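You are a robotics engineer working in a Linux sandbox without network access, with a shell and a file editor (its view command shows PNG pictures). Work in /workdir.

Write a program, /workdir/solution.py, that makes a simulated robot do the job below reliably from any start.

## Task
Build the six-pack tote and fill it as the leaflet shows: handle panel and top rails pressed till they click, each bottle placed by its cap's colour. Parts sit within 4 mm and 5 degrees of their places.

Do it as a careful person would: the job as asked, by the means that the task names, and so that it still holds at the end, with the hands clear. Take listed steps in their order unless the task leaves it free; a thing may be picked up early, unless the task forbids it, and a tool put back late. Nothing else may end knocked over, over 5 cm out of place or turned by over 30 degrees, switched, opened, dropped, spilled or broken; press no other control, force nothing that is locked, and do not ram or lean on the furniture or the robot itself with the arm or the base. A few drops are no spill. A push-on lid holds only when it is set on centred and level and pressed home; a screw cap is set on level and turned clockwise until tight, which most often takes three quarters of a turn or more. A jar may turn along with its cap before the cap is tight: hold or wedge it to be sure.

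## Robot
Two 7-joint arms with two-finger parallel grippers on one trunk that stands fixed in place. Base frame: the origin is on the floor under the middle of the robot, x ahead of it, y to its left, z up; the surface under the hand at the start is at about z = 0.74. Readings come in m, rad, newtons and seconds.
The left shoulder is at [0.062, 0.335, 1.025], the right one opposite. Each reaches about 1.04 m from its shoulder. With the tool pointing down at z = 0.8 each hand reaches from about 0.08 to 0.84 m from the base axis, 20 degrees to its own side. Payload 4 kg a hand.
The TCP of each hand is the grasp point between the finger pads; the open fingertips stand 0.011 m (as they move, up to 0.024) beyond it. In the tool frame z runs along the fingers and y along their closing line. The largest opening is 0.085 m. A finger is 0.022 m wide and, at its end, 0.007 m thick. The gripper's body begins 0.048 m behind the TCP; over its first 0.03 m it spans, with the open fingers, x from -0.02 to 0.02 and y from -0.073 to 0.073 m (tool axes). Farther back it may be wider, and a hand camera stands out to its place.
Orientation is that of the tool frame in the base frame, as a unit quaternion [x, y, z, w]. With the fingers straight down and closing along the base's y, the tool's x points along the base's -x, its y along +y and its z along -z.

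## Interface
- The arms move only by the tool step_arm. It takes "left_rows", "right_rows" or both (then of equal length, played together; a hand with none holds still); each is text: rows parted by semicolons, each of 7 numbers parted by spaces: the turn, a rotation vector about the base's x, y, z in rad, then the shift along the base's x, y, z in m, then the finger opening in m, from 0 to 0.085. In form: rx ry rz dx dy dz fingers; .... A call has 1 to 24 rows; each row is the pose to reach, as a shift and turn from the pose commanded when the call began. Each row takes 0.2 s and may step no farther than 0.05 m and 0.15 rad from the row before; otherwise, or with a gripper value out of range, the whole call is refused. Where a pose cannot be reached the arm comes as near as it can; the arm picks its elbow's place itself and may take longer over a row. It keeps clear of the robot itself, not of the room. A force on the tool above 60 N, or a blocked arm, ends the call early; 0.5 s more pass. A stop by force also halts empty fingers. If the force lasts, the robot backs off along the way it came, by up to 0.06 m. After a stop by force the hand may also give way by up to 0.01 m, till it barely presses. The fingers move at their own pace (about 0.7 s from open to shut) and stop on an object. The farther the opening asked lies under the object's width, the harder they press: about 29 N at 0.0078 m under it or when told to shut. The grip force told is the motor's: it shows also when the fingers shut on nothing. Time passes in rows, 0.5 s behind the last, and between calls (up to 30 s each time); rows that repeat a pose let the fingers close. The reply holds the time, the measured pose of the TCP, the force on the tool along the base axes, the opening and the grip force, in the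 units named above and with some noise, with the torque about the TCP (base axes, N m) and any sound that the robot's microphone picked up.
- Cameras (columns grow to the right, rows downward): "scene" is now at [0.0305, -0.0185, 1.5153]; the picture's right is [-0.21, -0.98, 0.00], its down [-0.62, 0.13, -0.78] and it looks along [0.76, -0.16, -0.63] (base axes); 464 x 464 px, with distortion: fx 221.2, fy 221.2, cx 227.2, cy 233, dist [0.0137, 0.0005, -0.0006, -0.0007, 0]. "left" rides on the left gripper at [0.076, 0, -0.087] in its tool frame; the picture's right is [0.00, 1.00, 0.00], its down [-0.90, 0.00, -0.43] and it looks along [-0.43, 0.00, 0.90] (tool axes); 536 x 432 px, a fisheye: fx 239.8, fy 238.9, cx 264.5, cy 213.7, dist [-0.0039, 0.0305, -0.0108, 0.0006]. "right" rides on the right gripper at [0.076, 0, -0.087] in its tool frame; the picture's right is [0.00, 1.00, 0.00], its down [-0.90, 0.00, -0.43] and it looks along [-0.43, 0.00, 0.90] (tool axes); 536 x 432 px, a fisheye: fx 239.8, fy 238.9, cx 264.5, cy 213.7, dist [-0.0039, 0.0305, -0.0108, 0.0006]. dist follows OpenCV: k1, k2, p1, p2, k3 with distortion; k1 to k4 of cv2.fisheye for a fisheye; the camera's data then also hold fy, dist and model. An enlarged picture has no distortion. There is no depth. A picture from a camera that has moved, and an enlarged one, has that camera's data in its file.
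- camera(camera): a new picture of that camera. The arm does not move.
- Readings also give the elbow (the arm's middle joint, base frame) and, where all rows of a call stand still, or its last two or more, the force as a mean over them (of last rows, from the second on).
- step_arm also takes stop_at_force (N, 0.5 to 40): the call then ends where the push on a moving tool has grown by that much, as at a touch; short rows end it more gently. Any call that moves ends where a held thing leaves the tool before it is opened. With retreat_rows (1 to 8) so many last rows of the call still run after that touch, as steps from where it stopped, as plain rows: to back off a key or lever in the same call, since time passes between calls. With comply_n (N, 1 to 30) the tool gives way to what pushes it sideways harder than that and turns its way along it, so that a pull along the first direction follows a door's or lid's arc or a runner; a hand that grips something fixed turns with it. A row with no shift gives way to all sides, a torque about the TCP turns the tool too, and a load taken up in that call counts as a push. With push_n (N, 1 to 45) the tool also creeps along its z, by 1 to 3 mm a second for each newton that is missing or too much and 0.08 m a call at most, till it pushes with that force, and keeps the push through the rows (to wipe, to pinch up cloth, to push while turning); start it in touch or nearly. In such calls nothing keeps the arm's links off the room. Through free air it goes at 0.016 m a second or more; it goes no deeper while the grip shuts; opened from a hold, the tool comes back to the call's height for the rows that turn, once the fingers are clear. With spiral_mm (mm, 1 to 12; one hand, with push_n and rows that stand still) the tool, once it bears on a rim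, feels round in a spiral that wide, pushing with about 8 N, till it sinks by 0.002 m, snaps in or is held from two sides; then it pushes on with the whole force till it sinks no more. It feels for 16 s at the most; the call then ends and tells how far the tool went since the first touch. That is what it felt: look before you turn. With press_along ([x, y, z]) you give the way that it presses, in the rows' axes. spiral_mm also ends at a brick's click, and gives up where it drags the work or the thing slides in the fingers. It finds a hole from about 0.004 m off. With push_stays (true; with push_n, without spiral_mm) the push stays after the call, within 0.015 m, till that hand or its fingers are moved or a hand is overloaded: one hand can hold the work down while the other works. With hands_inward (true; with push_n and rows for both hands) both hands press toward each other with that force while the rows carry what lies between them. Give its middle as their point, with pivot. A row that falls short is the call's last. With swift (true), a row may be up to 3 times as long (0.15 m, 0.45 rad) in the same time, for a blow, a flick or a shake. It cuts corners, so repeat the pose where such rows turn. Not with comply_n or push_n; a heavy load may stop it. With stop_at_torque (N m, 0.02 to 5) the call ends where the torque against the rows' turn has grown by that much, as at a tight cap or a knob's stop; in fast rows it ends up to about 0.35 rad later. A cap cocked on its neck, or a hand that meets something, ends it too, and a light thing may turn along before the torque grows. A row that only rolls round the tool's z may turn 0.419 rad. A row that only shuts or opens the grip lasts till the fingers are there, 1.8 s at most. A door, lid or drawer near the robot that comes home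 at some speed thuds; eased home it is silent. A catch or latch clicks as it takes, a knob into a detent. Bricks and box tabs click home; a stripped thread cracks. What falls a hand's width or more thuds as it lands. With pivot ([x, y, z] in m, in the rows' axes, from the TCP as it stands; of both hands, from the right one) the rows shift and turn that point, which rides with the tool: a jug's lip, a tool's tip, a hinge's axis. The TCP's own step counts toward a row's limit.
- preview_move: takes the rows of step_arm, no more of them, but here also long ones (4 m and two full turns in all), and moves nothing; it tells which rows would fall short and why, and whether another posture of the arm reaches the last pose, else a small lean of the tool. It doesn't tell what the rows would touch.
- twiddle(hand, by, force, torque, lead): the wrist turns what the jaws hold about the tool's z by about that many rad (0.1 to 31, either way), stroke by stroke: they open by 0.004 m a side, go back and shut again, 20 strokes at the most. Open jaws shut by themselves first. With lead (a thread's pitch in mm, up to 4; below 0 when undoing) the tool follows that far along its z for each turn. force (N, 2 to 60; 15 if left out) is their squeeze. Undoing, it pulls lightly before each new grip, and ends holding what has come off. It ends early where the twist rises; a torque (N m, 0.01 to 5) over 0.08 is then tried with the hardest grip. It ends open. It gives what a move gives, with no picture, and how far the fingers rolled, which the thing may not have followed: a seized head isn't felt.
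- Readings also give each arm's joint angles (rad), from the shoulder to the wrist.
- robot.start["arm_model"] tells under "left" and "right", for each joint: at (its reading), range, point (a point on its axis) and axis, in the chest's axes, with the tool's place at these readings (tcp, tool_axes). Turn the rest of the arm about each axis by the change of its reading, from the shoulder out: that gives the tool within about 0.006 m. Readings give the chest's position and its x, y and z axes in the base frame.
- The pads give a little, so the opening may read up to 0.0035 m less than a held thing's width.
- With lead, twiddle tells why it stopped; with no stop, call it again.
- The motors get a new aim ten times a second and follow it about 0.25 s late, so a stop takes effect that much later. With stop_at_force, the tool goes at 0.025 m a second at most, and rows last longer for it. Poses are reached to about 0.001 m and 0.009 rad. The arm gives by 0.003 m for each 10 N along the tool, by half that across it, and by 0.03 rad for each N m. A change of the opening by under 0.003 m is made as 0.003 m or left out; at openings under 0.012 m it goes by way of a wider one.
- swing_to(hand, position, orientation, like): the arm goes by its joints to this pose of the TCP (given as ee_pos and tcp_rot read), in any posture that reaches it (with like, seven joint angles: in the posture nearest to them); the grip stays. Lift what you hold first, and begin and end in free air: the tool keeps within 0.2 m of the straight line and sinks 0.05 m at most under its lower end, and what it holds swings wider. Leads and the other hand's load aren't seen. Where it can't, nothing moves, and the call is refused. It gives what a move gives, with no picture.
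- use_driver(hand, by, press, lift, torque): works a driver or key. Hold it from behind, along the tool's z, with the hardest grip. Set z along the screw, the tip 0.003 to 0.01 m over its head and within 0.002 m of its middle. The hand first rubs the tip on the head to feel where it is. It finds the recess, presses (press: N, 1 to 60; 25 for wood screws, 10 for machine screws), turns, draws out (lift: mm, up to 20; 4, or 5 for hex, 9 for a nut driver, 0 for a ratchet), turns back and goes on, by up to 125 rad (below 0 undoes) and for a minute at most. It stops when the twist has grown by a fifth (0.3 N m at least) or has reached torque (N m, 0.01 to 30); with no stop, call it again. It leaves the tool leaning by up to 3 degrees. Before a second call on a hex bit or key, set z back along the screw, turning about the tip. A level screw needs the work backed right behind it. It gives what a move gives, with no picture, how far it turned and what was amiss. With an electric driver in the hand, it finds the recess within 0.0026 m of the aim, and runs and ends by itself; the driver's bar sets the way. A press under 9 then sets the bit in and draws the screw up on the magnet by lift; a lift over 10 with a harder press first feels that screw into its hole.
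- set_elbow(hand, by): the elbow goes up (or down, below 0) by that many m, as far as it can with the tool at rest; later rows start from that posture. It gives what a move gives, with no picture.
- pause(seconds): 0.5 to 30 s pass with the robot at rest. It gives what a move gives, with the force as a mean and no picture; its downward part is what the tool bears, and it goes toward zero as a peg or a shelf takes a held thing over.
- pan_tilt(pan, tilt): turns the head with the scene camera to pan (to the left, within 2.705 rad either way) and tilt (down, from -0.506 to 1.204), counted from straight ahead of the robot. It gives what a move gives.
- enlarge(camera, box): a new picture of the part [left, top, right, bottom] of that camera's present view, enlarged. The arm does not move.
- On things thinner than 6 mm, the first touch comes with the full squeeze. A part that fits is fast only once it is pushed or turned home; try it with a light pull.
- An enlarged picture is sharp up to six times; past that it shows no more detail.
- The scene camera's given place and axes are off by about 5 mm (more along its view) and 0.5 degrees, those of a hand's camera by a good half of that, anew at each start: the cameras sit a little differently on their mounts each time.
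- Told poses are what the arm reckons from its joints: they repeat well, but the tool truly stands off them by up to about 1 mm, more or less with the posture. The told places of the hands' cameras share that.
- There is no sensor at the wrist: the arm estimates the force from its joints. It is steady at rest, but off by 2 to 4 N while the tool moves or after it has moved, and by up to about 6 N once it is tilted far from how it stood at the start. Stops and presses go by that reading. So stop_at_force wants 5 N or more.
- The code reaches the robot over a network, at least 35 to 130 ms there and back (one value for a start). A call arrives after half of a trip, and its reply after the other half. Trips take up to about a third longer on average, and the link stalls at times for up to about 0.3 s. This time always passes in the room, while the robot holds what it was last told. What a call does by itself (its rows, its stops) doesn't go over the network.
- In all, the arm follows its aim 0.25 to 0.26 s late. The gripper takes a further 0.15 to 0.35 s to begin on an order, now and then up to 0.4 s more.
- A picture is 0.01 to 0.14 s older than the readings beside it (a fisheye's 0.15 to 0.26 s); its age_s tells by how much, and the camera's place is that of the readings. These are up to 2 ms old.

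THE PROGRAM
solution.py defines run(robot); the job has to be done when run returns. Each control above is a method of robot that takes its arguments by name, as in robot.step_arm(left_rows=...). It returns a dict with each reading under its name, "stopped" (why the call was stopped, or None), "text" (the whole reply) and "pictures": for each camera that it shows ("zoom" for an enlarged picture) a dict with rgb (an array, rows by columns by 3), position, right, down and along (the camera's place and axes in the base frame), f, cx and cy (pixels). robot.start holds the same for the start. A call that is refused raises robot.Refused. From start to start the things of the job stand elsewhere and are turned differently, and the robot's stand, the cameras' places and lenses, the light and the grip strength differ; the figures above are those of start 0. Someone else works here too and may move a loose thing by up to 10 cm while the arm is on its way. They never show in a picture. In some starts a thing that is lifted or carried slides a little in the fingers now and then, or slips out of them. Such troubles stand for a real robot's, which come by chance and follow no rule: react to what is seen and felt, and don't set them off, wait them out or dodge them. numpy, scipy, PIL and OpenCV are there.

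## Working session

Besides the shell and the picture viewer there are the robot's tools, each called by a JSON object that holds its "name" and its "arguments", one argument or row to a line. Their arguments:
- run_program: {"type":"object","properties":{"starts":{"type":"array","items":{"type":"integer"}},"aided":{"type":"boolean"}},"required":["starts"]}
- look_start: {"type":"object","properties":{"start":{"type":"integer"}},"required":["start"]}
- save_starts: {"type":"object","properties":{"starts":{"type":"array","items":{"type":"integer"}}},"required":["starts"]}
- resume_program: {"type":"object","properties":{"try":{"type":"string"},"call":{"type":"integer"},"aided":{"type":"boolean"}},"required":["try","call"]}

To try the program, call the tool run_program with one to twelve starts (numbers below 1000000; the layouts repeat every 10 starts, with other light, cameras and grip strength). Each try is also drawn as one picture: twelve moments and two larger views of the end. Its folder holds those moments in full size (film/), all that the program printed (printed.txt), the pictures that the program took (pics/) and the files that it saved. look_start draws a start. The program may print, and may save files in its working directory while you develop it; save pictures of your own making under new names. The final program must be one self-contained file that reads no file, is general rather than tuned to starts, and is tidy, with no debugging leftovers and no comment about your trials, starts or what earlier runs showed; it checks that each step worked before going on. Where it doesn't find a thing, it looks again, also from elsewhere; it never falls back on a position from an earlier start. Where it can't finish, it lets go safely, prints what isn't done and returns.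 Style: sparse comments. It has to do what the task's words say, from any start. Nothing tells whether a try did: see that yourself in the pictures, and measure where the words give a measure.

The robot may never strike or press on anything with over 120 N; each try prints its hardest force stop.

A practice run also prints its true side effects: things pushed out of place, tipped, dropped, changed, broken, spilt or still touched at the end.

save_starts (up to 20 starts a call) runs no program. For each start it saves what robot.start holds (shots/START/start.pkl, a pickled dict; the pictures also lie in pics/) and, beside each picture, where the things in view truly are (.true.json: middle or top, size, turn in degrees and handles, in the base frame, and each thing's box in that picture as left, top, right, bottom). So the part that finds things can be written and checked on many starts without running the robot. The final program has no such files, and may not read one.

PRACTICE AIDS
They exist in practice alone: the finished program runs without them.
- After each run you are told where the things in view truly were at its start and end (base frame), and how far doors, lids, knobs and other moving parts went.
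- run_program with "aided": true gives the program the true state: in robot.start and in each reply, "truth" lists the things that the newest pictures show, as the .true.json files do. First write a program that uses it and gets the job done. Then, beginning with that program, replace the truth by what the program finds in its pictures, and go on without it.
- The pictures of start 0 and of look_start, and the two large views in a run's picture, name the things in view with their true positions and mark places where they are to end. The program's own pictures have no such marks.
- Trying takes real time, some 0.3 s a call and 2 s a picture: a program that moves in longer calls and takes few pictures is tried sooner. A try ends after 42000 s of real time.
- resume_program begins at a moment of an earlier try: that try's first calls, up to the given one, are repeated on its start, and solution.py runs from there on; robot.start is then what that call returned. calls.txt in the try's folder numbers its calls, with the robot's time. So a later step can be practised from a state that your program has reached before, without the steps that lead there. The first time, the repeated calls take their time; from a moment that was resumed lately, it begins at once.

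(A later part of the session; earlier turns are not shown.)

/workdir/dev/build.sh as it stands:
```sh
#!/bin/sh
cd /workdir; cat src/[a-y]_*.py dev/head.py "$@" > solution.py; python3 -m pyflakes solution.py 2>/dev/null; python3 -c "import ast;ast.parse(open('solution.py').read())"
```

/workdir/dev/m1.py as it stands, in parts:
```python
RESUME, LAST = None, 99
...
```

```bash
cd /workdir; sed -n 1,380p src/h_job.py
```

```text
# ---------------------------------------------------------------- the job

IN_HAND = spread(4, 0.5, 4, 0.4, 3, 0.4)
IN_TOTE = spread(0.6, 0.5, 0.3, 0.4, 0.2, 0.3)
GROOVED = (HANDLE_PANEL, PLAIN, NAMED)
CLICKING = (HANDLE_PANEL, TOP_RAIL)
WOODWORK = ([(END_PANEL, flat(0, END_AT * MM, 0, 180)), (END_PANEL, flat(0, -END_AT * MM, 0))]
            + [(CROSS_DIVIDER, flat(0, side * DIVIDER_AT * MM, 0)) for side in (-1, 1)] + [(HANDLE_PANEL, flat(0, 0, 0, 90))]
            + [(kind, flat(side * SLAT_AT * MM, 0, level * SLAT_HEIGHT * MM, 90))
               for level, kind in enumerate((PLAIN, NAMED, PLAIN)) for side in (1, -1)])
RAILS = [(TOP_RAIL, flat(0, side * (END_AT + 3) * MM, WALL * MM)) for side in (-1, 1)]
CELLS = [flat(x * MM, y * MM, 0) for x in (36, -36) for y in (70, 0, -70)]


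def likes(kind, T):
    """The poses in which a part looks the same as at T."""
    yaws = range(0, 360, 15) if kind in BOTTLES.values() else [0] if kind is END_PANEL else [0, 180]
    return [(T @ flat(0, 0, 0, yaw), 0) for yaw in yaws]


def pushed_side(A, B):
    """The side, as a heading in its own frame, from which two fingers push a thing from A to B; None if they cannot."""
    step = (A - B)[:2, 3]
    against = math.atan2(step[1], step[0]) / DEG
    side = 90 * round((against - yaw_of(A)) / 90) % 360
    steady = np.linalg.norm(step) > 0.08 * abs(wrap(yaw_of(A) - yaw_of(B))) * DEG
    return side if steady and all(abs(wrap(against - yaw_of(T) - side)) < 22 for T in (A, B)) else None


def behind(shape, side):
    """Tool poses, in a flat thing's frame, with the open fingertips just over the table at one of its sides."""
    out, found = turn("z", side)[:, 0], []
    for lean, roll in product((0, 10, 20, 30, *range(35, 57, 3)), (0, 180)):
        corner = out * ((shape.hull @ out).max() + (np.ptp(shape.hull[:, 2]) - 3 * MM) * np.tan(lean * DEG) + 5 * MM)
        corner[2] = shape.hull[:, 2].min() + 3 * MM
        found.append((pose(corner, pointing(side, lean)) @ pose((0.011, 0, -0.011), turn("z", roll)), lean / 100))
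    return found


def fingertips_at(point, heading, lean):
    """The tool pose at which the closed fingertips bear on a point from above."""
    return pose(point, pointing(heading, lean)) @ pose((0.011 * (lean > 0), 0, -0.024))


def tilted(T, point, degrees, axis="y"):
    """T turned about one of its own points."""
    return T @ pose(point, turn(axis, degrees)) @ pose(-np.asarray(point))


class Job(Bench):
    setbacks = 0

    def loose(self, kind):
        return [t for t in self.things if t.kind is kind and t.seat is None]

    def standing(self, thing):
        return Stage([(thing.T, 0)], self.around(thing), [thing.kind.wide, thing.kind.thickness], 0.03, (0, OUTWARD), thing.away)

    def seated(self, kind, T, obstacles):
        return Stage(likes(kind, T), obstacles, [kind.loose, kind.thickness], kind.entry + 0.02)

    def plans(self, holds, first, last, arms=None):
        """After setbacks, chance has a say in the grasp, so that the same one does not fail again."""
        holds = [(T, cost + 0.3 * min(self.setbacks, 4) * self.rng.random()) for T, cost in holds]
        return plans(arms or self.arms.values(), holds, first, last)

    def choose(self, holds, first, last, arms=None):
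        return next(self.plans(holds, first, last, arms), None)

    @property
    def holder(self):
        return next((arm for arm in self.arms.values() if arm.load), None)

    # ------------------------------------------------------------ making room

    def clearance(self, pieces):
        """A function that tells how far points on the table are from these pieces and from its edge."""
        def cells(points):
            return np.clip((np.asarray(points)[..., :2] - (0.2, -1.2)) / 0.003, 0, (399, 799)).round().astype(np.int32)

        free = np.zeros((800, 400), np.uint8)
        cv2.fillConvexPoly(free, cells(self.rim), 1)
        for shape, T in pieces:
            cv2.fillConvexPoly(free, cv2.convexHull(cells(apply(T, shape.hull))), 0)
        distance = cv2.distanceTransform(free, cv2.DIST_L2, 5) * 0.003
        return lambda points: distance[cells(points)[..., 1], cells(points)[..., 0]]

    def work_place(self):
        """A pose for the floor at which the arms reach all of the tote."""
        clear = self.clearance(pieces_of(t for t in self.things if t not in self.family(self.floor) and t.kind is not TOP_RAIL))
        left, right = self.arms["left"], self.arms["right"]

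        def mark(T):
            way = min(clear(apply(between(self.floor.T, T, s), FLOOR.wires)).min() for s in (0.25, 0.5, 0.75))
            reach = min(left.slack(T @ pose((0, END_AT * MM, 0.125), pointing(0, 0))),
                        right.slack(T @ pose((SLAT_AT * MM, 0, 0.16), pointing(90, 7))))
            return (3 * min(way, 0.008) + 3 * min(clear(apply(T, FLOOR.wires)).min(), 0.028) + 2 * min(reach, 0.035)
                    - 0.1 * apart(T, self.floor.T)[0] * MM)

        places = [flat(*place, self.floor.T[2, 3], yaw_of(self.floor.T)) for place in grid(self.floor.T[:3, 3], 0.24, 0.008)
                  if 0.55 < place[0] < 0.72 and abs(place[1] + 0.15) < 0.2]
        return max([self.floor.T] + [T for T in places if pushed_side(self.floor.T, T) is not None], key=mark)

    def push_plan(self, thing, goals):
        """The best push to one of these goals, from the side that suits the first of them."""
        side = pushed_side(thing.T, goals[0][0])
        goals = [(T, cost) for T, cost in goals if pushed_side(thing.T, T) == side]
        return self.choose(behind(thing.shape, side), Stage([(thing.T, 0)], self.around(), [WIDE], 0.04),
                           Stage(goals, self.around(*self.family(thing)), [WIDE], 0.04))

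    def push(self, thing, plan):
        """Slides a flat thing over the table with two fingers behind it."""
        arm = plan.arm
        self.approach(thing, plan)
        T = thing.T @ plan.grasp
        arm.move(shifted(T, 0.025 * UP))
        stopped = arm.move(T, speed=0.004, stop_at_force=6) or arm.move(
            plan.goal @ pose(-5 * MM * unit(plan.grasp[:3, 3] * (1, 1, 0))) @ plan.grasp, speed=0.005, stop_at_force=25)
        arm.move(shifted(arm.aim, 0.045 * UP), speed=0.015)
        put(self.family(thing), thing.T if stopped else plan.goal)
        self.find(thing)
        note("pushed", thing.name, plan.goal, thing.T)

    def stow(self, rail, floor, keep_free):
        """Brings a rail to a free place from which it can later be put on the tote at this floor pose."""
        others = [t for t in self.things if t not in (rail, *self.family(self.floor))]
        clear, line = self.clearance(pieces_of(others) + keep_free), np.outer(np.linspace(-0.08, 0.08, 9), (1, 0, 0))
        later = (self.around(rail, self.floor, *(t for t in others if t.base)) + [(FLOOR, floor)]
                 + [(kind.pieces, floor @ seat) for kind, seat in WOODWORK])
        last = self.seated(TOP_RAIL, floor @ RAILS[0][1], later)

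        def onward(spots):
            return self.choose(grasps(TOP_RAIL), Stage(spots, later, [TOP_RAIL.wide], 0.03), last)

        def lift(spots):
            here, table = self.standing(rail), Stage(spots[:40], self.around(rail), [TOP_RAIL.loose], 0.03)
            for _ in range(8 if self.choose(grasps(TOP_RAIL), here, table) else 0):
                then = onward(spots[:200])
                if not then:
                    break
                table.poses = likes(TOP_RAIL, then.start)
                plan = self.choose(grasps(TOP_RAIL), here, table)
                if plan:
                    return plan
                spots = [spot for spot in spots if apart(spot[0], then.start)[0] > 30 or apart(spot[0], then.start)[1] > 10]

        def draw_in(spots):
            goals = [(T, 8 * min(np.linalg.norm(apply(T, line[2:-2]) - arm.shoulder, axis=1).min() for arm in self.arms.values()))
                     for T, _ in spots if pushed_side(rail.T, T) in (90, 270) and apart(T, rail.T)[0] > 30
                     and all(clear(apply(between(rail.T, T, s), line)).min() > 0.02 for s in (0.25, 0.5, 0.75))]
            return goals and self.push_plan(rail, sorted(goals, key=lambda goal: goal[1])[:150])

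        for _ in range(5):
            plan = clear(apply(rail.T, line)).min() > 0.022 and onward([(rail.T, 0)])
            if plan and plan.cost < 1.5:
                return
            places, spots = grid(rail.T[:3, 3], 0.4, 0.016), []
            for angle in range(-90, 90, 10):
                R = flat(0, 0, self.height, yaw_of(rail.T) + angle)
                rooms = clear(places[:, None] + apply(R, line)[:, :2]).min(1)
                spots += [(shifted(R, (*place, 0)), 2 * np.linalg.norm(place - rail.T[:2, 3]) + 20 * max(0.045 - room, 0) + abs(angle) / 200)
                          for place, room in zip(places, rooms) if room > 0.025 and place[0] < 0.88]
            spots.sort(key=lambda spot: spot[1])
            carry = lift([(T, cost) for T, cost in spots if apart(T, rail.T)[0] > 40])
            slide = (not carry or carry.cost > 2) and draw_in(spots)
            if slide:
                self.push(rail, slide)
            elif carry:
                self.review()
                self.take(rail, carry)
                self.put_down(carry.arm, carry.goal)
            else:
                break
        if not plan:
            raise Trouble("a top rail does not come within reach")

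    def make_room(self):
        """Draws the floor and the rails to where the arms can work on them."""
        self.lay_rails()
        for _ in range(4):
            goal = self.work_place()
            note("work place", goal)
            if apart(goal, self.floor.T)[0] < 13:
                break
            swept = [(FLOOR, between(self.floor.T, goal, s)) for s in np.linspace(0, 1, 5)]
            for rail in self.loose(TOP_RAIL):
                if gap(rail.placed(), swept) < 0.012:
                    self.stow(rail, goal, swept)
            plan = self.push_plan(self.floor, [(goal, 0)])
            if not plan:
                raise Trouble("the floor is out of reach")
            self.push(self.floor, plan)
        else:
            raise Trouble("the floor does not slide")
        for rail in self.loose(TOP_RAIL):
            self.stow(rail, self.floor.T, self.floor.placed())

    # ------------------------------------------------------------ taking and putting

    def approach(self, thing, plan):
        """Brings the hand up to a thing and measures it from there."""
        arm, before = plan.arm, thing.T
        arm.grip(plan.widths[0])
        self.travel(arm, thing.away(thing.T @ plan.grasp, 0.045))
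        family = self.family(thing)
        views = [self.eyes.look(arm.name), self.eyes.look("scene", together(family).corners(), 0.02)]
        if thing.fallen:
            found = alone = self.match(thing, views, [thing.T @ flip for flip in thing.shape.unlike])
        else:
            found = self.measure(family, views)
            alone = self.measure([thing], views, IN_RACK, (3, 1.2)) if thing.base else found
        note("approach", thing.name, found, alone, offset(before, thing.T) / spread(1, 1, 1, 1, 1, 1))
        if not found and thing.fallen or thing.base and found > 0.6 and alone < 0.5:
            self.lose(thing)
        elif min(found, alone) < 0.5:
            self.find(thing)
        elif max(apart(before @ plan.grasp, thing.T @ plan.grasp)) < 12:
            return
        raise Trouble(f"the {thing.name} was not where it had been")

    def close_on(self, thing, plan):
        arm, T = plan.arm, thing.T @ plan.grasp
        arm.move(thing.away(T, 0.04))
        blocked = arm.move(T, speed=0.005, stop_at_force=8) and apart(arm.T, T)[0] > 2.5
        if blocked or not arm.seize(thing, plan.grasp, plan.widths[1]):
            note("no grip", blocked, arm.width / MM)
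            arm.grip(plan.widths[0])
            arm.move(thing.away(T, 0.045), speed=0.01)
            raise Trouble(f"the fingers did not close on the {thing.name}")
        note("took", arm.width / MM, arm.squeeze, offset(T, arm.T) / spread(1, 1, 1, 1, 1, 1))

    def take(self, thing, plan):
        arm = plan.arm
        self.approach(thing, plan)
        self.close_on(thing, plan)
        thing.base = thing.bound = None
        for _ in range(6):
            rise = next((h for h in np.arange(0.03, 0.2, 0.01) if gap(thing.placed(raised(thing.T, h)), self.around(thing)) > 0.008), 0.03)
            arm.move(raised(arm.aim, rise), speed=0.008, **({"stop_at_force": 20} if thing.fallen else {}))
            if not thing.fallen or self.gauge(arm):
                break

    def swung(self, holder, angles):
        """The poses of a held part that has turned between the fingers."""
        return [tilted(holder.T, (0, 0, 0.017), angle) @ holder.hold for angle in angles]

    def gauge(self, holder):
        """Measures how a part sits in the fingers; tells whether that is as it was thought."""
        thing, before = holder.load, holder.load.T
        views = [self.eyes.look("scene", thing.corners(), 0.05)]
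        views += [self.eyes.look(name) for name, arm in self.arms.items() if not arm.resting]
        if self.match(thing, views, [thing.T @ flip for flip in thing.shape.unlike]) < 0.75:
            self.match(thing, views, [thing.T] + self.swung(holder, range(-90, 91, 9)))
        holder.hold = inv(holder.T) @ thing.T
        note("gauge", offset(before, thing.T) / spread(1, 1, 1, 1, 1, 1))
        return np.linalg.norm(apply(before, thing.shape.hull) - thing.corners(), axis=1).max() < 0.01

    def release(self, arm):
        thing, arm.load = arm.load, None
        arm.grip(min(arm.held_width + thing.kind.loose - thing.kind.thickness + MM, WIDE))
        arm.move(raised(arm.aim, 0.045), speed=0.01)

    def put_down(self, arm, T):
        thing = arm.load
        self.travel(arm, shifted(T, 0.025 * UP) @ inv(arm.hold), 0.025)
        arm.carry(shifted(T, -1 * MM * UP), speed=0.003, stop_at_force=6)
        self.release(arm)
        if not (thing.round or thing.kind is TOP_RAIL and T[2, 2] > 0.99):
            return self.lose(thing)
        thing.T, thing.fallen = flat(*thing.T[:2, 3], self.height, yaw_of(thing.T)), False
        if self.measure([thing], [self.eyes.look(arm.name)]) < 0.5:
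            self.find(thing)

    def free_spots(self, thing, turns, width):
        """A stage of places on the bare table where a thing can be set down, turned in one of these ways."""
        clear, spots = self.clearance(self.around(thing)[:-1]), []
        for R in turns:
            corners = np.vstack([apply(pose(R=R) @ T, shape.wires[::4]) for shape, T in thing.pieces])
            middle = np.r_[corners[:, :2].mean(0), corners[:, 2].min()]
            places = self.top[::7] * (1, 1, 0) + self.height * UP - middle
            spots += [(pose(place, R), np.linalg.norm(place - thing.T[:3, 3]) - 20 * min(room, 0.05))
                      for place, room in zip(places, clear(places[:, None] + corners).min(1)) if room > 0.015 and place[0] < 0.85]
        return Stage(sorted(spots, key=lambda spot: spot[1])[:120], self.around(thing), [min(width + 0.012, WIDE), width], 0.03)

    def set_aside(self, arm):
        """Puts what a hand holds down on the bare table."""
        thing = arm.load
        level = flat(0, 0, 0, yaw_of(thing.T)) if thing.T[2, 2] > 0.95 else thing.T
        spots = self.free_spots(thing, [turn("z", yaw) @ level[:3, :3] for yaw in (0, -30, 30, -60, 60)], arm.held_width)
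        plan = self.choose([(inv(arm.hold), 0)], anywhere(), spots, [arm])
        if not plan:
            raise Trouble(f"there is no room to put the {thing.name} down")
        self.put_down(arm, plan.goal)

    # ------------------------------------------------------------ getting fallen parts back

    def pickings(self, thing, poses):
        """Ways to take a fallen part, at one of these poses, by whatever edges offer."""
        return merge(*(self.plans(holds, Stage(poses, self.around(thing), [min(width + 0.012, WIDE), width], 0.045, away=backed), anywhere())
                       for width, holds in pinches(thing.kind).items()), key=lambda plan: plan.cost)

    def meeting(self, thing, holder, grasp, width, last):
        """Where and how the other hand can take a part over; it has a goal if that grasp suits the last stage."""
        taker, kind, width = self.other(holder), thing.kind, min(width + 0.012, WIDE)
        beside = anywhere(hand_at(grasp, width) + hand_at(backed(grasp, 0.04), width), [kind.wide + 0.006, kind.thickness], 4 * MM)
        for holds, stage in ((grasps(kind), last), (pinches(kind)[kind.thickness], anywhere())):
            tried = []
            for plan in islice(self.plans(holds, beside, stage, [taker]), 60):
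                if all(apart(plan.grasp, other)[1] > 12 for other in tried) and len(tried) < 8:
                    tried.append(plan.grasp)
                    found = midair([(holder, grasp), (taker, plan.grasp)], thing, self.around(thing), self.height)
                    if found:
                        return plan._replace(cost=plan.cost + found[0] + 3 * (stage is not last), start=found[1],
                                             goal=plan.goal if stage is last else None)

    def hand_over(self, holder, last):
        """Passes a part from hand to hand till one holds it by its top edge, fit for the last stage."""
        thing = holder.load
        thing.fallen = True
        for _ in range(8):
            plan = self.meeting(thing, holder, inv(holder.hold), holder.held_width, last)
            if not plan:
                self.set_aside(holder)
                break
            taker = plan.arm
            note("MEET", holder.name, plan.cost, plan.start, plan.start @ inv(holder.hold), plan.start @ plan.grasp, plan.goal is not None)
            self.park(taker)
            taker.grip(plan.widths[0])
            self.travel(holder, plan.start @ inv(holder.hold), 0.025)
            if not self.gauge(holder):
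                continue
            self.travel(taker, backed(thing.T @ plan.grasp, 0.06))
            if not self.gauge(holder):
                continue
            self.close_on(thing, plan)
            holder.load = None
            holder.grip(min(holder.held_width + 0.012, WIDE))
            holder.move(backed(holder.aim, 0.06), speed=0.008)
            self.park(holder)
            holder = taker
            if self.gauge(holder) and plan.goal is not None:
                thing.bound, thing.fallen = inv(self.floor.T) @ plan.goal, False
                return
        raise Trouble(f"the {thing.name} does not pass from hand to hand")

    def drag(self, thing):
        """Slides a fallen part, under the closed fingertips, to where there is room to take it."""
        known, points = self.around(thing), apply(thing.T, thing.shape.skin[0])
        relief, middle = Relief(known, self.height), points.mean(0)
        face = thing.T[:3, 1] * np.sign(thing.T[2, 1])
        level = pose(middle, Rotation.align_vectors([UP], [face])[0].as_matrix()) @ pose(-middle)
        clear = self.clearance([(shape, T) for shape, T in known if apply(T, shape.hull)[:, 2].max() > points[:, 2].min() + 3 * MM])
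        steps = np.array([(x, y, 0) for x, y in grid(np.zeros(2), 0.16, 0.01) if math.hypot(x, y) > 0.02])
        inner, lying = middle + 0.95 * (points - middle), apply(level, points)
        bumps = np.max([relief.rise(inner + s * steps[:, None]) for s in np.linspace(0.1, 1, 10)], 0) - max(relief.rise(inner[None])[0], 0)
        rises, rooms = relief.rise(lying + steps[:, None]), clear(lying + steps[:, None]).min(1)
        goals = [(shifted(level @ thing.T, step + rise * UP), 3 * np.linalg.norm(step) - 20 * min(room, 0.06) + 8 * max((middle + step)[0] - 0.66, 0))
                 for step, bump, rise, room in zip(steps, bumps, rises, rooms) if bump < 2 * MM]
        goals = sorted(goals, key=lambda goal: goal[1])[:120:4]
        tops = points[unit(thing.shape.skin[1]) @ thing.T[2, :3] > 0.6]
        tops = tops[np.argsort(np.linalg.norm((tops - middle)[:, :2], axis=1))[:25:3]]
        holds = [(inv(thing.T) @ fingertips_at(point, heading, lean), lean / 60 + 20 * np.linalg.norm((point - middle)[:2]))
                 for point, heading, lean in product(tops, range(0, 360, 30), (0, 15, 30, 45))]
        for goal in [plan.start for plan in islice(self.pickings(thing, goals), 3)] + [T for T, _ in goals[:6]]:
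            step = (goal - level @ thing.T)[:3, 3] * (1, 1, 0)
            plan = self.choose(holds, *(Stage([(T, 0)], known, [0], 0.045) for T in (thing.T, shifted(thing.T, step))))
            if plan:
                break
        else:
            raise Trouble(f"the {thing.name} lies where no hand gets at it")
        note("DRAG", plan.arm.name, step / MM, thing.T @ plan.grasp)
        arm = plan.arm
        self.approach(thing, plan)
        T = thing.T @ plan.grasp
        arm.move(raised(T, 0.012), speed=0.01)
        arm.move(raised(T, -0.006), speed=0.003, stop_at_force=6)
        arm.move(arm.aim, arm.aim, shifted(arm.aim, step), speed=0.006, push_n=9)
        arm.move(raised(arm.aim, 0.06), speed=0.01)
        arm.resync()
        thing.T = shifted(thing.T, step)
```

```bash
cd /workdir; sed -n 381,730p src/h_job.py
```

```text
        self.lose(thing)

    def retrieve(self, thing, last):
        """Gets a fallen part back into a hand, held by its top edge, fit for the last stage."""
        for _ in range(4):
            self.review()
            plan = self.choose(grasps(thing.kind), self.standing(thing), last)
            if plan:
                note("DIRECT", plan.arm.name, plan.cost)
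                bound = inv(self.floor.T) @ plan.goal
                self.take(thing, plan)
                if max(apart(inv(plan.arm.hold), plan.grasp)) < 8:
                    thing.bound, thing.fallen = bound, False
                    return
                return self.hand_over(plan.arm, last)
            options = []
            for plan in islice(self.pickings(thing, [(thing.T, 0)]), 80):
                if len(options) < 6 and all(plan.arm is not other.arm or apart(plan.grasp, other.grasp)[1] > 25
                                            or apart(plan.grasp, other.grasp)[0] > 40 for _, other in options):
                    then = self.meeting(thing, plan.arm, plan.grasp, plan.widths[1], last)
                    options.append((plan.cost + (then.cost if then else 99), plan))
            note("options", np.array([cost for cost, _ in options]))
            cost, plan = min(options, key=lambda option: option[0], default=(99, None))
            if cost < 90:
                note("PICK", plan.arm.name, plan.cost, plan.widths[1] / MM, thing.T @ plan.grasp)
                self.take(thing, plan)
                return self.hand_over(plan.arm, last)
            self.drag(thing)
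        raise Trouble(f"the {thing.name} cannot be taken up again")

    def lay_rails(self):
        """Sees that the hands are empty and that the loose rails lie flat on the table."""
        if self.holder:
            self.set_aside(self.holder)
        if self.lost:
            self.review()
        for rail in self.loose(TOP_RAIL):
            if rail.fallen:
                self.retrieve(rail, self.free_spots(rail, [turn("z", yaw) for yaw in range(0, 360, 30)], TOP_RAIL.thickness))
                self.put_down(self.holder, self.floor.T @ rail.bound)

    # ------------------------------------------------------------ fitting parts

    def place_of(self, kind, seat):
        """The pose of a seat, going by the end panels where they hold the part."""
        T = self.floor.T @ seat
        ends = {t.seat[1, 3] > 0: t.T @ inv(t.seat) for t in self.things if t.kind is END_PANEL and t.seat is not None}
        if kind is TOP_RAIL:
            return ends[seat[1, 3] > 0] @ seat
        if kind in GROOVED:
            a, b = (apply(ends[side > 0], (seat[0, 3], side * END_AT * MM, WALL * MM)) for side in (-1, 1))
            along = (b - a) * np.sign(seat[1, 0])
            return flat(*(a + b)[:2] / 2, T[2, 3], np.arctan2(along[1], along[0]) / DEG)
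        return T

    def watch(self, holder, goal):
        """Brings the other hand's camera to where it best sees the held part meet the tote."""
        arm, held = self.other(holder), holder.load
        marks = self.marks(held, goal)
        holder_eye = self.eyes.place(holder.name)[:3, 3]
        things = pieces_of(self.things) + holder.pieces()
        seen = [~hidden(holder_eye, points, things, -0.7 * MM) for points in marks]
        standing = self.around() + holder.pieces() + holder.pieces(goal @ inv(holder.hold))
        options = []
        for target, heading, lean, distance in product([p.mean(0) for p in marks[::2]], range(0, 360, 20), (20, 35, 50, 65, 78), (0.1, 0.16)):
            T = pose(target, pointing(heading, lean)) @ pose((-0.03, 0, -distance))
            if arm.slack(T) > 0.02 and not arm.swivel(T):
                camera = T @ self.eyes.riding[arm.name]
                mark = 0
                for points, known in zip(marks, seen):
                    sight = unit(points - camera[:3, 3])
                    fresh = np.linalg.norm(np.cross(sight, unit(points - holder_eye)), axis=1)
                    shown = ~hidden(camera[:3, 3], points, things + hand_at(T, arm.width)[:1], -0.7 * MM) & (sight @ camera[:3, 2] > 0.7)
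                    mark += np.sqrt(np.sum(shown * np.where(known, fresh, 1.3) / np.linalg.norm(points - camera[:3, 3], axis=1)))
                options.append((mark - abs(arm.twist(T)) / 40, T))
        tries = 0
        for mark, T in sorted(options, key=lambda option: -option[0]):
            if gap(arm.pieces(T), standing, 0.035) > 0.03 and tries < 3:
                tries += 1
                if route(arm, T, self.around() + holder.pieces()):
                    note("watch", mark, T)
                    try:
                        return self.travel(arm, T)
                    except Trouble:
                        self.park(arm)

    def marks(self, held, goal):
        """Points of the held part, and of the tote, round each end of the edge that goes in first."""
        own, tote = (np.vstack([apply(T, shape.wires) for shape, T in pieces])
                     for pieces in (held.placed(), pieces_of(self.family(self.floor))))
        half, marks = held.shape.hull[:, 0].max(), []
        for side in (-1, 1):
            spot = apply(goal, (side * half, 0, held.kind.entry))
            for points in (own, tote):
                marks.append(points[np.argsort(np.linalg.norm(points - spot, axis=1))[:40:2]])
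        return marks

    def sight(self, thing, goal, reach, holder=None):
        """Measures the tote and a part over or in it, in the same pictures."""
        tote = [t for t in self.family(self.floor) if t is not thing]
        marks = np.vstack(self.marks(thing, goal))
        views = [self.eyes.look("scene", np.vstack([thing.corners(), together(tote).corners()]))]
        for name, arm in self.arms.items():
            if not arm.resting:
                eye = self.eyes.place(name)[:3, 3]
                shown = marks[~hidden(eye, marks, pieces_of(self.things) + hand_at(arm.T, arm.width)[:1], -0.7 * MM)]
                views.append(self.eyes.look(name, shown if reach < 5 and len(shown) > 8 else None, 0.02))
        doubt = spread(3, 3, 3, 2, 2, 0.001) if thing.round else IN_HAND if holder else spread(1.5, 1.5, 2, 1, 1, 1)
        for again in (False, True):
            grip = pose(inv(thing.T)[:3] @ holder.T[:, 3]) if holder else np.eye(4)
            body = Body([(shape, inv(grip) @ T) for shape, T in thing.pieces], thing.T @ grip, doubt)
            whole = together(tote, ON_TABLE * 0.5)
            fit(views, [whole, body], self.around(thing, *tote), (reach, 2, 1.2), CAMERA_DOUBT)
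            note("sight", whole.support, whole.seen, body.support, body.seen, offset(self.floor.T, whole.T) / spread(1, 1, 1, 1, 1, 1),
                 offset(thing.T @ grip, body.T) / spread(1, 1, 1, 1, 1, 1))
            if body.support > 0.68 or whole.support < 0.55 or thing.round or again:
                break
            self.match(thing, views, [thing.T] + (self.swung(holder, range(-33, 34, 6)) if holder else [
                raised(tilted(thing.T, (0, 0, 0), pitch), height) for pitch, height in product((-9, -4, 0, 4, 9), (0.012, 0.03))]))
        if min(whole.support, body.support) < 0.5:
            return False
        put(tote, whole.T)
        ends = [t for t in tote if t.kind is END_PANEL]
        if holder and thing.kind in GROOVED + (TOP_RAIL,):
            bodies = [Body(END, self.floor.T @ t.seat, IN_TOTE) for t in ends]
            fit(views, bodies + [body], self.around(thing, *ends), (2, 1.2))
            for end, fitted in zip(ends, bodies):
                end.T = fitted.T
        thing.T = body.T @ inv(grip)
        if holder:
            holder.hold = inv(holder.T) @ thing.T
        return True

    def arrive(self, arm, T):
        """Brings the load down to a pose, again and again till it is there exactly."""
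        foot = arm.load.shape.hull
        foot = foot[foot[:, 2] < foot[:, 2].min() + MM]
        for _ in range(4):
            arm.carry(shifted(T, 7 * MM * UP), T, T, speed=0.004)
            miss = np.abs(apply(T, foot) - apply(arm.load.T, foot))[:, :2].max()
            if miss < 0.35 * MM:
                break

    def off_seat(self, thing, T):
        """How far the corners of a part are off their places: sideways, and the highest."""
        misses = apply(thing.T, thing.shape.hull) - apply(T, thing.shape.hull)
        return np.linalg.norm(misses[:, :2], axis=1).max(), misses[:, 2].max()

    def thread(self, arm, seat, shake):
        """Sets a slat or the handle panel into the grooves, one end after the other; tells whether both are in."""
        thing = arm.load
        side = np.sign(apply(inv(thing.T), self.eyes.place(arm.name)[:3, 3])[0] - inv(arm.hold)[0, 3])
        corner = np.array([side * 107.5 * MM, 0, 0])

        def at(height, inward, tilt):
            return tilted(self.place_of(thing.kind, seat) @ pose((-side * inward * MM, 0, (WALL + height) * MM)), corner, side * tilt)

        self.arrive(arm, at(3, 1.5, 2.6))
        if not self.sight(thing, self.place_of(thing.kind, seat), 2, arm):
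            return False
        self.arrive(arm, at(2, 1.5, 2.6))
        sway = np.array([0, 1, 0, -1] * 3) * shake
        stopped = arm.carry(*[at(0.5 - 0.4 * i, 1.5, 2.6) @ pose((0, s, 0)) for i, s in enumerate(sway)], at(-4.5, 1.5, 2.6),
                            stop_at_force=8)
        stopped = stopped or arm.carry(at(-4.5, -1.3, 2.6), at(-4.5, -1.3, 1.5), *[
            tilted(at(-4.5, -1.3, 1.3 - 0.11 * i), corner, s / 0.215 / DEG, "z") for i, s in enumerate(sway)], at(-5, -1, 0),
            speed=0.003, stop_at_force=10)
        note("thread", stopped, offset(at(0, 0, 0), thing.T) / spread(1, 1, 1, 1, 1, 1))
        return (self.sight(thing, self.place_of(thing.kind, seat), 8, arm)
                and self.off_seat(thing, self.place_of(thing.kind, seat))[1] < (WALL - 2) * MM)

    def insert(self, arm, seat):
        thing, kind = arm.load, arm.load.kind
        for attempt in range(5):
            goal = self.place_of(kind, seat)
            if attempt:
                arm.move(shifted(arm.aim, (goal[2, 3] + kind.entry + 0.012 - thing.T[2, 3]) * UP), speed=0.008)
            else:
                aside = 0.012 * thing.round * np.sign(seat[0, 3]) * self.floor.T[:3, 0]
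                self.travel(arm, shifted(goal, aside + (kind.entry + 0.02) * UP) @ inv(arm.hold), 0.03)
                self.watch(arm, goal)
            if not self.sight(thing, goal, 12, arm):
                self.find(self.floor)
                if not thing.round and not self.gauge(arm):
                    thing.bound = None
                raise Trouble(f"the {kind.name} is not seen over the tote")
            if kind in GROOVED:
                if not self.thread(arm, seat, min(attempt, 2) * 0.7 * MM):
                    continue
            else:
                self.arrive(arm, shifted(self.place_of(kind, seat), (kind.entry + 4 * MM) * UP))
                if not self.sight(thing, goal, 2, arm):
                    continue
                self.arrive(arm, shifted(self.place_of(kind, seat), (kind.entry + 3 * MM) * UP))
            goal = self.place_of(kind, seat)
            force = arm.force
            stopped = arm.carry(shifted(goal, -1 * MM * UP), speed=0.004, stop_at_force=10)
            note("down", stopped, offset(goal, thing.T) / spread(1, 1, 1, 1, 1, 1), arm.force - force)
            if self.sight(thing, goal, 8, arm):
                sideways, high = self.off_seat(thing, self.place_of(kind, seat))
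                note("seat", sideways / MM, high / MM)
                if sideways < 3 * MM and high < (7 if kind in CLICKING else 3.2) * MM or self.hangs(thing, goal):
                    return
        arm.move(shifted(arm.aim, (goal[2, 3] + kind.entry + 0.02 - thing.T[2, 3]) * UP), speed=0.008)
        raise Trouble(f"the {kind.name} does not go in")

    def hangs(self, thing, T):
        """Whether a slat is well inside both grooves, and only has to go farther down."""
        corners = apply(inv(T) @ thing.T, thing.shape.hull) - thing.shape.hull
        return (thing.kind in (PLAIN, NAMED) and np.abs(corners[:, 1]).max() < 2.5 * MM and np.abs(corners[:, 0]).max() < 8 * MM
                and (T[2, 3] - self.floor.T[2, 3]) + corners[:, 2].max() < (WALL - 8) * MM)

    def touch(self, thing, along):
        """Brings the closed fingertips just over a place on a part's top edge; tells the arm and the pose at which they touch."""
        holds = [(fingertips_at((along + aside, 0, thing.kind.top), heading, lean), lean / 20 + 20 * abs(aside))
                 for heading, lean, aside in product(range(0, 360, 90), (0, 8, 16, 24), (0, -0.012, 0.012))]
        plan = self.choose(holds, Stage([(thing.T, 0)], self.around(thing), [0], 0.03), anywhere())
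        if not plan:
            raise Trouble(f"no hand gets at the {thing.name}")
        arm = plan.arm
        self.park(self.other(arm))
        arm.grip(0)
        self.travel(arm, raised(thing.T @ plan.grasp, 0.03))
        self.check(thing)
        arm.move(raised(thing.T @ plan.grasp, 0.012), speed=0.005)
        return arm, thing.T @ plan.grasp

    def tamp(self, thing):
        """Pushes down the higher end of a part that has stuck short of its seat."""
        seat, half = self.floor.T @ thing.seat, thing.shape.hull[:, 0].max()
        along = 0.65 * half * np.sign(thing.T[2, 0]) * (abs(thing.T[2, 0]) > 0.01)
        arm, touch = self.touch(thing, along)
        high = (apply(thing.T, (along, 0, 0)) - seat[:3, 3])[2]
        stopped = arm.move(raised(touch, -high - 4 * MM), speed=0.003, stop_at_force=14 + 4 * min(self.setbacks, 4))
        note("tamped", along, high / MM, stopped, (arm.T - touch)[:3, 3] / MM)
        thing.T = between(thing.T, seat, np.clip((touch - arm.T)[2, 3] / max(high, MM), 0, 1))
        arm.move(raised(touch, 0.03), speed=0.01)

    def press(self, thing):
        """Presses a part home till it clicks."""
        self.review()
        arm, touch = self.touch(thing, (0, 0.03, -0.03)[self.setbacks % 3])
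        force = arm.force
        arm.move(raised(touch, -0.008), speed=0.002, stop_at_force=6)
        for _ in range(14):
            stopped = arm.move(raised(arm.aim, -4 * MM), speed=0.002)
            if self.clicks() or stopped or (arm.force - force)[2] > 50 or (touch - arm.T)[2, 3] > 0.014:
                break
        note("pressed", (arm.T - touch)[:3, 3] / MM, arm.force - force, self.clicks())
        arm.move(raised(touch, 0.04), speed=0.01)
        if not self.clicks():
            raise Trouble(f"the {thing.name} does not click")

    def clicks(self):
        return sum("snap" in sound or "click" in sound for arm in self.arms.values() for sound in arm.heard)

    def check(self, thing):
        """Tells whether a part is down in its seat; one that is not even in line with it counts as fallen."""
        if not self.sight(thing, self.floor.T @ thing.seat, 5):
            self.find(self.floor)
            if not self.sight(thing, self.floor.T @ thing.seat, 8):
                self.lose(thing)
                raise Trouble(f"the {thing.name} is not in its place")
        seat = self.floor.T @ thing.seat
        sideways, high = self.off_seat(thing, seat)
        note("CHECK", thing.name, offset(seat, thing.T) / spread(1, 1, 1, 1, 1, 1))
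        if sideways < 4.5 * MM and high < (7 if thing.kind in CLICKING and not self.clicks() else 3.5) * MM:
            thing.T = seat
            return True
        if not self.hangs(thing, seat) and (sideways > 6 * MM or high > 9 * MM):
            thing.base, thing.seat, thing.fallen = None, None, True
            raise Trouble(f"the {thing.name} does not sit in its place")
        return False

    def fetch(self, kind, last):
        """Picks up a part of this kind in a grip that suits its seat."""
        self.review()
        for thing in self.loose(kind):
            if thing.fallen:
                return self.retrieve(thing, last())
        stage = last()
        options = [(self.choose(grasps(kind), self.standing(thing), stage), thing) for thing in self.loose(kind)]
        plan, thing = min((pair for pair in options if pair[0]), key=lambda pair: pair[0].cost, default=(None, None))
        if not plan:
            self.make_room()
            raise Trouble(f"no {kind.name} can be brought to its place")
        note("PLAN", kind.name, plan.arm.name, plan.cost, plan.start @ plan.grasp, plan.goal @ plan.grasp)
        bound = inv(self.floor.T) @ plan.goal
        self.take(thing, plan)
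        thing.bound = bound

    def sitting(self, seat):
        return next((t for t in self.things if t.seat is not None and apart(t.seat, seat)[0] < 1), None)

    def missing(self):
        return [(kind, seat) for kind, seat in self.steps if not (self.sitting(seat) and self.sitting(seat).fitted)]

    def fit_next(self):
        """Takes the next part to its seat, going on from wherever an earlier attempt ended."""
        def last():
            return self.seated(kind, self.floor.T @ seat, self.around(*(t for t in self.loose(kind) if t.fallen), self.holder and self.holder.load))

        kind, seat = self.missing()[0]
        if not self.sitting(seat):
            if self.holder and self.holder.load.kind is not kind:
                self.set_aside(self.holder)
            if not self.holder:
                self.fetch(kind, last)
            if self.holder.load.bound is None:
                self.hand_over(self.holder, last())
            arm, thing = self.holder, self.holder.load
            for each in self.arms.values():
                each.heard = []
            self.insert(arm, thing.bound)
            self.release(arm)
            thing.base, thing.seat = self.floor, thing.bound
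        thing = self.sitting(seat)
        if not self.check(thing):
            self.tamp(thing)
        elif kind in CLICKING and not self.clicks():
            self.press(thing)
        else:
            thing.fitted = True
            return
        if not self.check(thing):
            raise Trouble(f"the {thing.name} is not down in its seat")
        thing.fitted = kind not in CLICKING or self.clicks() > 0

    def persist(self, step):
        """Tries a step again for as long as that makes sense."""
        for self.setbacks in range(12):
            try:
                return step()
            except (Trouble, self.robot.Refused) as trouble:
                note("AGAIN", trouble)
                last = trouble
                if isinstance(trouble, Dropped):
                    arm, thing = trouble.arm, trouble.arm.load
                    arm.load = None
                    self.lose(thing)
                    arm.move(raised(arm.aim, 0.05), speed=0.01)
        raise last
```

```bash
cd /workdir; cat dev/n.sh; cat dev/m2.py; cat /tmp/ed.py; grep -n "STATE" runs/019_start39/notes.txt runs/019_start37/notes.txt; ls runs runs/019_start39
```

```text
#!/bin/sh
# n.sh run start [from-pattern] [exclude]
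sed -n "/${3:-STATE s}/,\$p" /workdir/runs/$1_start$2/notes.txt | grep -v "${4:-zzzz}" | cut -c1-170
# data for fallen parts: assemble up to a step, then let parts go on the way
class Let(Exception): pass
_travel = Job.travel
def travel(self, arm, goal, speed=0.04):
    if not (arm.load and getattr(self, 'inject', None)): return _travel(self, arm, goal, speed)
    u, self.inject = self.inject, None
    stops = route(arm, goal, self.around(arm.load) + self.other(arm).pieces())
    stops = [arm.aim] + stops
    poses = [T for A, B in zip(stops, stops[1:]) for T in arm.way(A, B, np.linspace(0, 1, int(arm.length(A, B) / speed) + 2)[1:])]
    k = int(u * len(poses))
    for part in np.array_split(np.array(poses[:k + 1]), k // 22 + 1): arm.send(part)
    thing, arm.load = arm.load, None
    arm.opening = arm.width + 0.012
    arm.send((poses[k + 1:] + [poses[-1]] * 4)[:4]); arm.grip(0)
    note('LET', thing.name, u, thing.T)
    raise Let(thing, arm)
Job.travel = travel
def main(robot):
    rng = np.random.default_rng(int(robot.start['left_ee_pos'][1] * 1e6) % 1000003 + int(robot.start['pictures']['scene']['f'] * 1000))
    job = Job(robot); job.persist(job.survey); job.colours = job.read_leaflet(); job.done = -1
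    job.persist(job.make_room); job.done = 0; save_state(job, 0)
    steps = WOODWORK + RAILS
    first = int(rng.choice([0, 0, 1, 1, 2, 2, 3, 3, 4, 5, 7]))
    for kind, seat in steps[:first]:
        job.persist(job.fit_part, kind, seat); job.done += 1
    later = [k for k in range(first + 1, 13) if steps[k][0] is not steps[first][0]]
    for n, k in enumerate([first] + [int(rng.choice([j for j in later if j < 5] or later))] + [int(rng.choice([5, 6, 11, 12]))]):
        kind, seat = steps[k]
        job.park_free()
        region = lambda: np.vstack([together(job.family(t)).corners() for t in (job.floor, rack)])
        rack = job.loose(kind)[0].base or job.loose(kind)[0]
        box = region()
        c0 = len(robot.log); job.overview(); job.eyes.look('scene', box, 0.08)
        arm = job.fetch(kind, seat); job.inject = rng.uniform(0.05, 0.95)
        try: job.travel(arm, shifted(job.floor.T @ arm.load.bound, (kind.entry + 0.02) * UP) @ inv(arm.hold), 0.03)
        except Let as e: thing, arm = e.args
        job.things.remove(thing)
        arm.move(shifted(arm.aim, 0.08 * UP)); job.park_free()
        c1 = len(robot.log); job.overview(); job.eyes.look('scene', box, 0.08)
        calls = []
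        for name, heading, lean in (('left', -40, 20), ('right', 50, 25)):
            a = job.arms[name]
            T = backed(pose((*thing.T[:2, 3], job.height), pointing(heading, lean)), 0.27)
            while a.posture(T)[0] > LONGEST - 0.02: T = shifted(T, -0.01 * unit((a.wrist(T) - a.shoulder) * (1, 1, 0)))
            while gap(hand_at(T, WIDE), job.around(), 0.04) < 0.035: T = shifted(T, (-0.005, 0, 0.01))
            try:
                job.travel(a, T); robot.enlarge(camera=name, box=[107, 60, 429, 320]); calls.append(len(robot.log))
            except Trouble as e: note(e)
            job.park(a)
        job.case = dict(thing=thing, before=(c0 + 1, c0 + 2), after=(c1 + 1, c1 + 2), hands=calls)
        save_state(job, 'd%d' % n)
def sub(f,a,b):
    f='/workdir/src/'+f; s=open(f).read(); assert s.count(a)==1,(f,a,s.count(a)); open(f,'w').write(s.replace(a,b))
def cut(f,a,z,b):
    f='/workdir/src/'+f; s=open(f).read(); assert s.count(a)==1,(f,a,s.count(a)); i=s.index(a); j=s.index(z,i+1) if z else len(s); open(f,'w').write(s[:i]+b+s[j:])
runs/019_start39/notes.txt:4:  51   84 STATE s
runs/019_start39/notes.txt:13:  94  175 STATE 0
runs/019_start39/notes.txt:26: 139  238 STATE 1
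runs/019_start39/notes.txt:38: 177  303 STATE 2
runs/019_start39/notes.txt:50: 216  362 STATE 3
runs/019_start39/notes.txt:62: 257  423 STATE 4
runs/019_start39/notes.txt:84: 326  534 STATE 5
runs/019_start39/notes.txt:99: 373  606 STATE 6
runs/019_start37/notes.txt:3:  53   97 STATE s
runs/019_start37/notes.txt:14: 107  215 STATE 0
runs/019_start37/notes.txt:26: 149  283 STATE 1
runs/019_start37/notes.txt:38: 189  344 STATE 2
runs/019_start37/notes.txt:54: 238  419 STATE 3
runs/019_start37/notes.txt:66: 279  477 STATE 4
runs/019_start37/notes.txt:87: 346  591 STATE 5
runs/019_start37/notes.txt:101: 387  650 STATE 6
runs:
002_start1
003_start1
004_start1
005_start1
006_start7
007_start10
007_start11
007_start12
007_start13
007_start14
007_start15
007_start16
007_start17
007_start18
007_start19
008_start24
008_start27
009_start24
009_start27
010_start24
010_start27
011_start0
011_start1
011_start2
011_start3
011_start4
011_start5
011_start6
011_start7
011_start8
011_start9
012_start1
012_start3
013_start1
013_start3
014_start1
014_start7
015_start7
016_start1
016_start7
017_start1
017_start7
018_start1
019_start30
019_start31
019_start32
019_start33
019_start34
019_start35
019_start36
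019_start37
019_start38
019_start39
020_start40
020_start41
020_start42
020_start43
020_start44
020_start45
020_start46
020_start47
020_start48
020_start49

runs/019_start39:
calls.txt
film
film.png
log.pkl
notes.txt
pics
printed.txt
solution.py
state_0.pkl
state_1.pkl
state_2.pkl
state_3.pkl
state_4.pkl
state_5.pkl
state_6.pkl
state_s.pkl
```

```bash
cd /workdir; cat > dev/b.sh <<'EOF'
#!/bin/sh
# b.sh RESUME LAST [extra files]
cd /workdir; R="$1"; L="$2"; shift; shift
sed "1s|.*|RESUME, LAST = $R, $L|" dev/m1.py > /tmp/m1x.py; dev/build.sh /tmp/m1x.py "$@"
EOF
chmod +x dev/b.sh; dev/b.sh "['019_start39/state_6','019_start37/state_6']" 9
```

```text
(no output)
```

{"name": "resume_program", "arguments": {
  "try": "019_start39",
  "call": 373
}}

```text
start 39: the program ran to its end; ended at 868 s after 157 calls; force stops 0; side effects: none; picture: runs/021_start39/film.png
truly, at the start (base frame, m): tote floor middle [0.696, -0.142, 0.748], turned 89.0 degrees; end panel middle [0.675, 0.141, 0.806], turned -93.0 degrees; cross divider middle [0.671, 0.065, 0.787], turned -3.0 degrees; end panel middle [0.677, 0.179, 0.806], turned -93.0 degrees; cross divider middle [0.673, 0.103, 0.787], turned -3.0 degrees; plain slat middle [0.676, -0.329, 0.762], turned 4.0 degrees; plain slat middle [0.679, -0.362, 0.762], turned 4.0 degrees; name slat middle [0.681, -0.396, 0.762], turned 4.0 degrees; name slat middle [0.684, -0.43, 0.762], turned 4.0 degrees; plain slat middle [0.686, -0.464, 0.762], turned 4.0 degrees; plain slat middle [0.689, -0.498, 0.762], turned 4.0 degrees; yellow-capped bottle middle [0.591, 0.328, 0.853], turned -100.0 degrees; red-capped bottle middle [0.717, 0.331, 0.853], turned -103.0 degrees; blue-capped bottle middle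 [0.909, 0.335, 0.853], turned -165.0 degrees; yellow-capped bottle middle [0.697, -0.641, 0.853], turned 49.0 degrees; red-capped bottle middle [0.9, -0.706, 0.853], turned 59.0 degrees
truly, at the end (base frame, m): tote floor middle [0.618, -0.141, 0.748], turned 89.0 degrees; end panel middle [0.619, -0.033, 0.804], turned 89.0 degrees; cross divider middle [0.617, -0.176, 0.785], turned -1.0 degrees; end panel middle [0.616, -0.249, 0.804], turned -91.0 degrees; cross divider middle [0.618, -0.106, 0.785], turned -1.0 degrees; plain slat middle [0.689, -0.141, 0.772], turned 89.0 degrees; plain slat middle [0.546, -0.14, 0.772], turned 89.0 degrees; name slat middle [0.688, -0.141, 0.804], turned 89.0 degrees; name slat middle [0.546, -0.14, 0.804], turned 89.0 degrees; plain slat middle [0.687, -0.469, 0.762], turned 4.0 degrees; plain slat middle [0.689, -0.503, 0.762], turned 4.0 degrees; yellow-capped bottle middle [0.591, 0.328, 0.853], turned -100.0 degrees; red-capped bottle middle [0.717, 0.331, 0.853], turned -103.0 degrees; blue-capped bottle middle [0.909, 0.335, 0.853], turned -165.0 degrees; yellow-capped bottle middle [0.697, -0.641, 0.853], turned 49.0 degrees; red-capped bottle middle [0.9, -0.706, 0.853], turned 59.0 degrees
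```

```bash
cd /workdir; dev/n.sh 021 39 resumed
```

```text
   0    0 resumed [np.float64(0.0016000000000001013), np.float64(0.3467000000000001)]
   5  620 PLAN plain slat right 1.12 [678.9 -363.2 782.7|179.84 0.13 4.23] [547.8 -140.8 793.6|179.96 -0.01 89.36]
   9  626 approach plain slat 0.93 1.00 [-1.01  1.88 -0.1   0.47  0.1  -0.03]
  12  632 took 6.00 34.30 [-0.17  0.47  0.01 -0.06  0.12  0.08]
  20  647 watch 20.66 [622.0 45.8 966.8|-180.00 -50.00 -120.00]
  25  654 sight 0.89 1296 0.94 182 [-0.09  0.49 -0.02 -0.01  0.02 -0.07] [1.45 0.43 1.41 0.69 0.05 0.14]
  32  663 sight 0.92 1585 0.90 203 [-0.06  0.05 -0.   -0.    0.03  0.02] [-0.35  0.21 -0.72  0.27 -0.11 -0.18]
  36  676 thread None [-0.59  0.73 -4.3  -0.01  0.3  -0.04]
  39  676 sight 0.90 1238 0.94 171 [ 0.57 -0.4  -0.06  0.01  0.03 -0.  ] [ 0.13 -0.02  0.41  0.1  -0.11  0.1 ]
  41  683 down None [-0.36  0.02 -0.28 -0.   -0.27  0.2 ] [ 1.7 -1.7  3.1]
  44  683 sight 0.91 1057 0.97 100 [-0.51  0.14  0.01 -0.01  0.   -0.07] [-0.   -0.06 -0.97 -0.06  0.54 -0.03]
  44  683 seat 0.85 -0.77
  49  687 sight 0.92 1104 0.93 166 [ 0.24 -0.11 -0.03  0.   -0.01  0.05] [ 0.   -1.03  0.5  -0.1  -0.18 -0.11]
  49  687 CHECK plain slat [-0.51 -1.08 -0.7  -0.2   0.07  0.12]
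  49  687 STATE 7
  57  699 located panel rack 0.68 [675.3 140.8 739.9|0.02 0.07 -2.78]
  57  699 PLAN name slat right 1.20 [682.3 -398.8 783.9|179.81 -6.93 4.17] [690.0 -142.3 826.7|-179.97 -7.00 89.28]
  61  706 approach name slat 0.93 0.97 [ 0.23  1.08 -0.12  0.45  0.02  0.02]
  64  712 took 6.00 34.50 [-0.47  0.45 -0.03 -0.2   0.02  0.17]
  69  722 watch 25.54 [537.9 -153.0 960.1|180.00 -65.00 -20.00]
  74  730 sight 0.91 833 0.99 200 [-0.99 -0.04 -0.01  0.    0.01 -0.04] [ 1.24  0.45 -0.07  0.84  0.1  -0.09]
  80  736 sight 0.94 1008 1.00 207 [ 0.07 -0.08 -0.02  0.01  0.01  0.02] [ 0.22  0.25  0.43  0.31 -0.03 -0.09]
  87  754 thread None [-0.99 -0.2  -4.39 -0.21 -0.27 -0.16]
  90  754 sight 0.91 858 1.00 163 [ 0.34 -0.01  0.01  0.01  0.01  0.01] [ 0.02 -0.25  0.23  0.16  0.07  0.11]
  92  762 down None [ 0.13  0.93 -0.25  0.36  0.04  0.06] [ 0.5 -0.4  1.2]
  95  762 sight 0.91 740 0.85 52 [ 0.09  0.01  0.02  0.   -0.01  0.03] [ 0.   -0.03 -0.67 -0.01  0.12  0.01]
  95  762 seat 0.83 -0.60
 100  766 sight 0.88 893 0.91 92 [ 0.04  0.26 -0.03 -0.   -0.02 -0.02] [-0.   -0.92 -0.63  0.16  0.21 -0.24]
 100  766 CHECK name slat [ 0.31 -0.32 -1.81  0.53  0.5  -0.16]
 100  766 STATE 8
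 108  780 located panel rack 0.68 [675.4 140.9 739.7|0.03 0.07 -2.75]
 108  780 PLAN name slat right 1.13 [684.5 -433.8 782.8|179.79 0.07 4.10] [547.6 -140.4 825.6|-179.97 -0.01 89.29]
 112  786 approach name slat 0.93 0.97 [-0.14  1.24 -0.1   0.44 -0.01  0.04]
 115  792 took 6.00 34.50 [-0.21  0.44  0.03 -0.04  0.05 -0.09]
 122  805 watch 19.94 [523.1 79.6 959.8|180.00 -65.00 -80.00]
 127  815 sight 0.87 1455 0.90 170 [ 0.02 -0.16 -0.06  0.    0.03 -0.05] [1.4  0.64 1.17 0.56 0.03 0.08]
 133  822 sight 0.89 1756 0.92 199 [ 0.07  0.34 -0.06  0.    0.03  0.01] [-0.43  0.18 -0.12  0.32 -0.02  0.11]
 140  840 thread None [-0.86  0.73 -4.93  0.54 -0.04 -0.02]
 143  840 sight 0.87 1382 0.95 172 [-0.01 -0.07  0.05 -0.    0.01  0.  ] [ 0.11 -0.1  -0.45  0.17  0.06 -0.07]
 145  847 down None [-0.11  0.42 -0.05  0.02  0.15 -0.1 ] [ 1.3 -0.8  1.7]
 148  847 sight 0.87 990 0.92 137 [ 0.01 -0.12  0.01 -0.02 -0.02 -0.03] [ 0.   -0.09 -0.37  0.04 -0.1   0.23]
 148  847 seat 1.03 -0.21
 153  851 sight 0.89 1231 0.84 228 [ 0.16  0.1  -0.03 -0.01 -0.01  0.04] [ 0.   -0.32 -0.08  1.42 -0.07 -0.11]
 153  851 CHECK name slat [ 0.07  0.03 -0.49  1.57  0.07  0.09]
 153  851 STATE 9
 156  868 DONE
```

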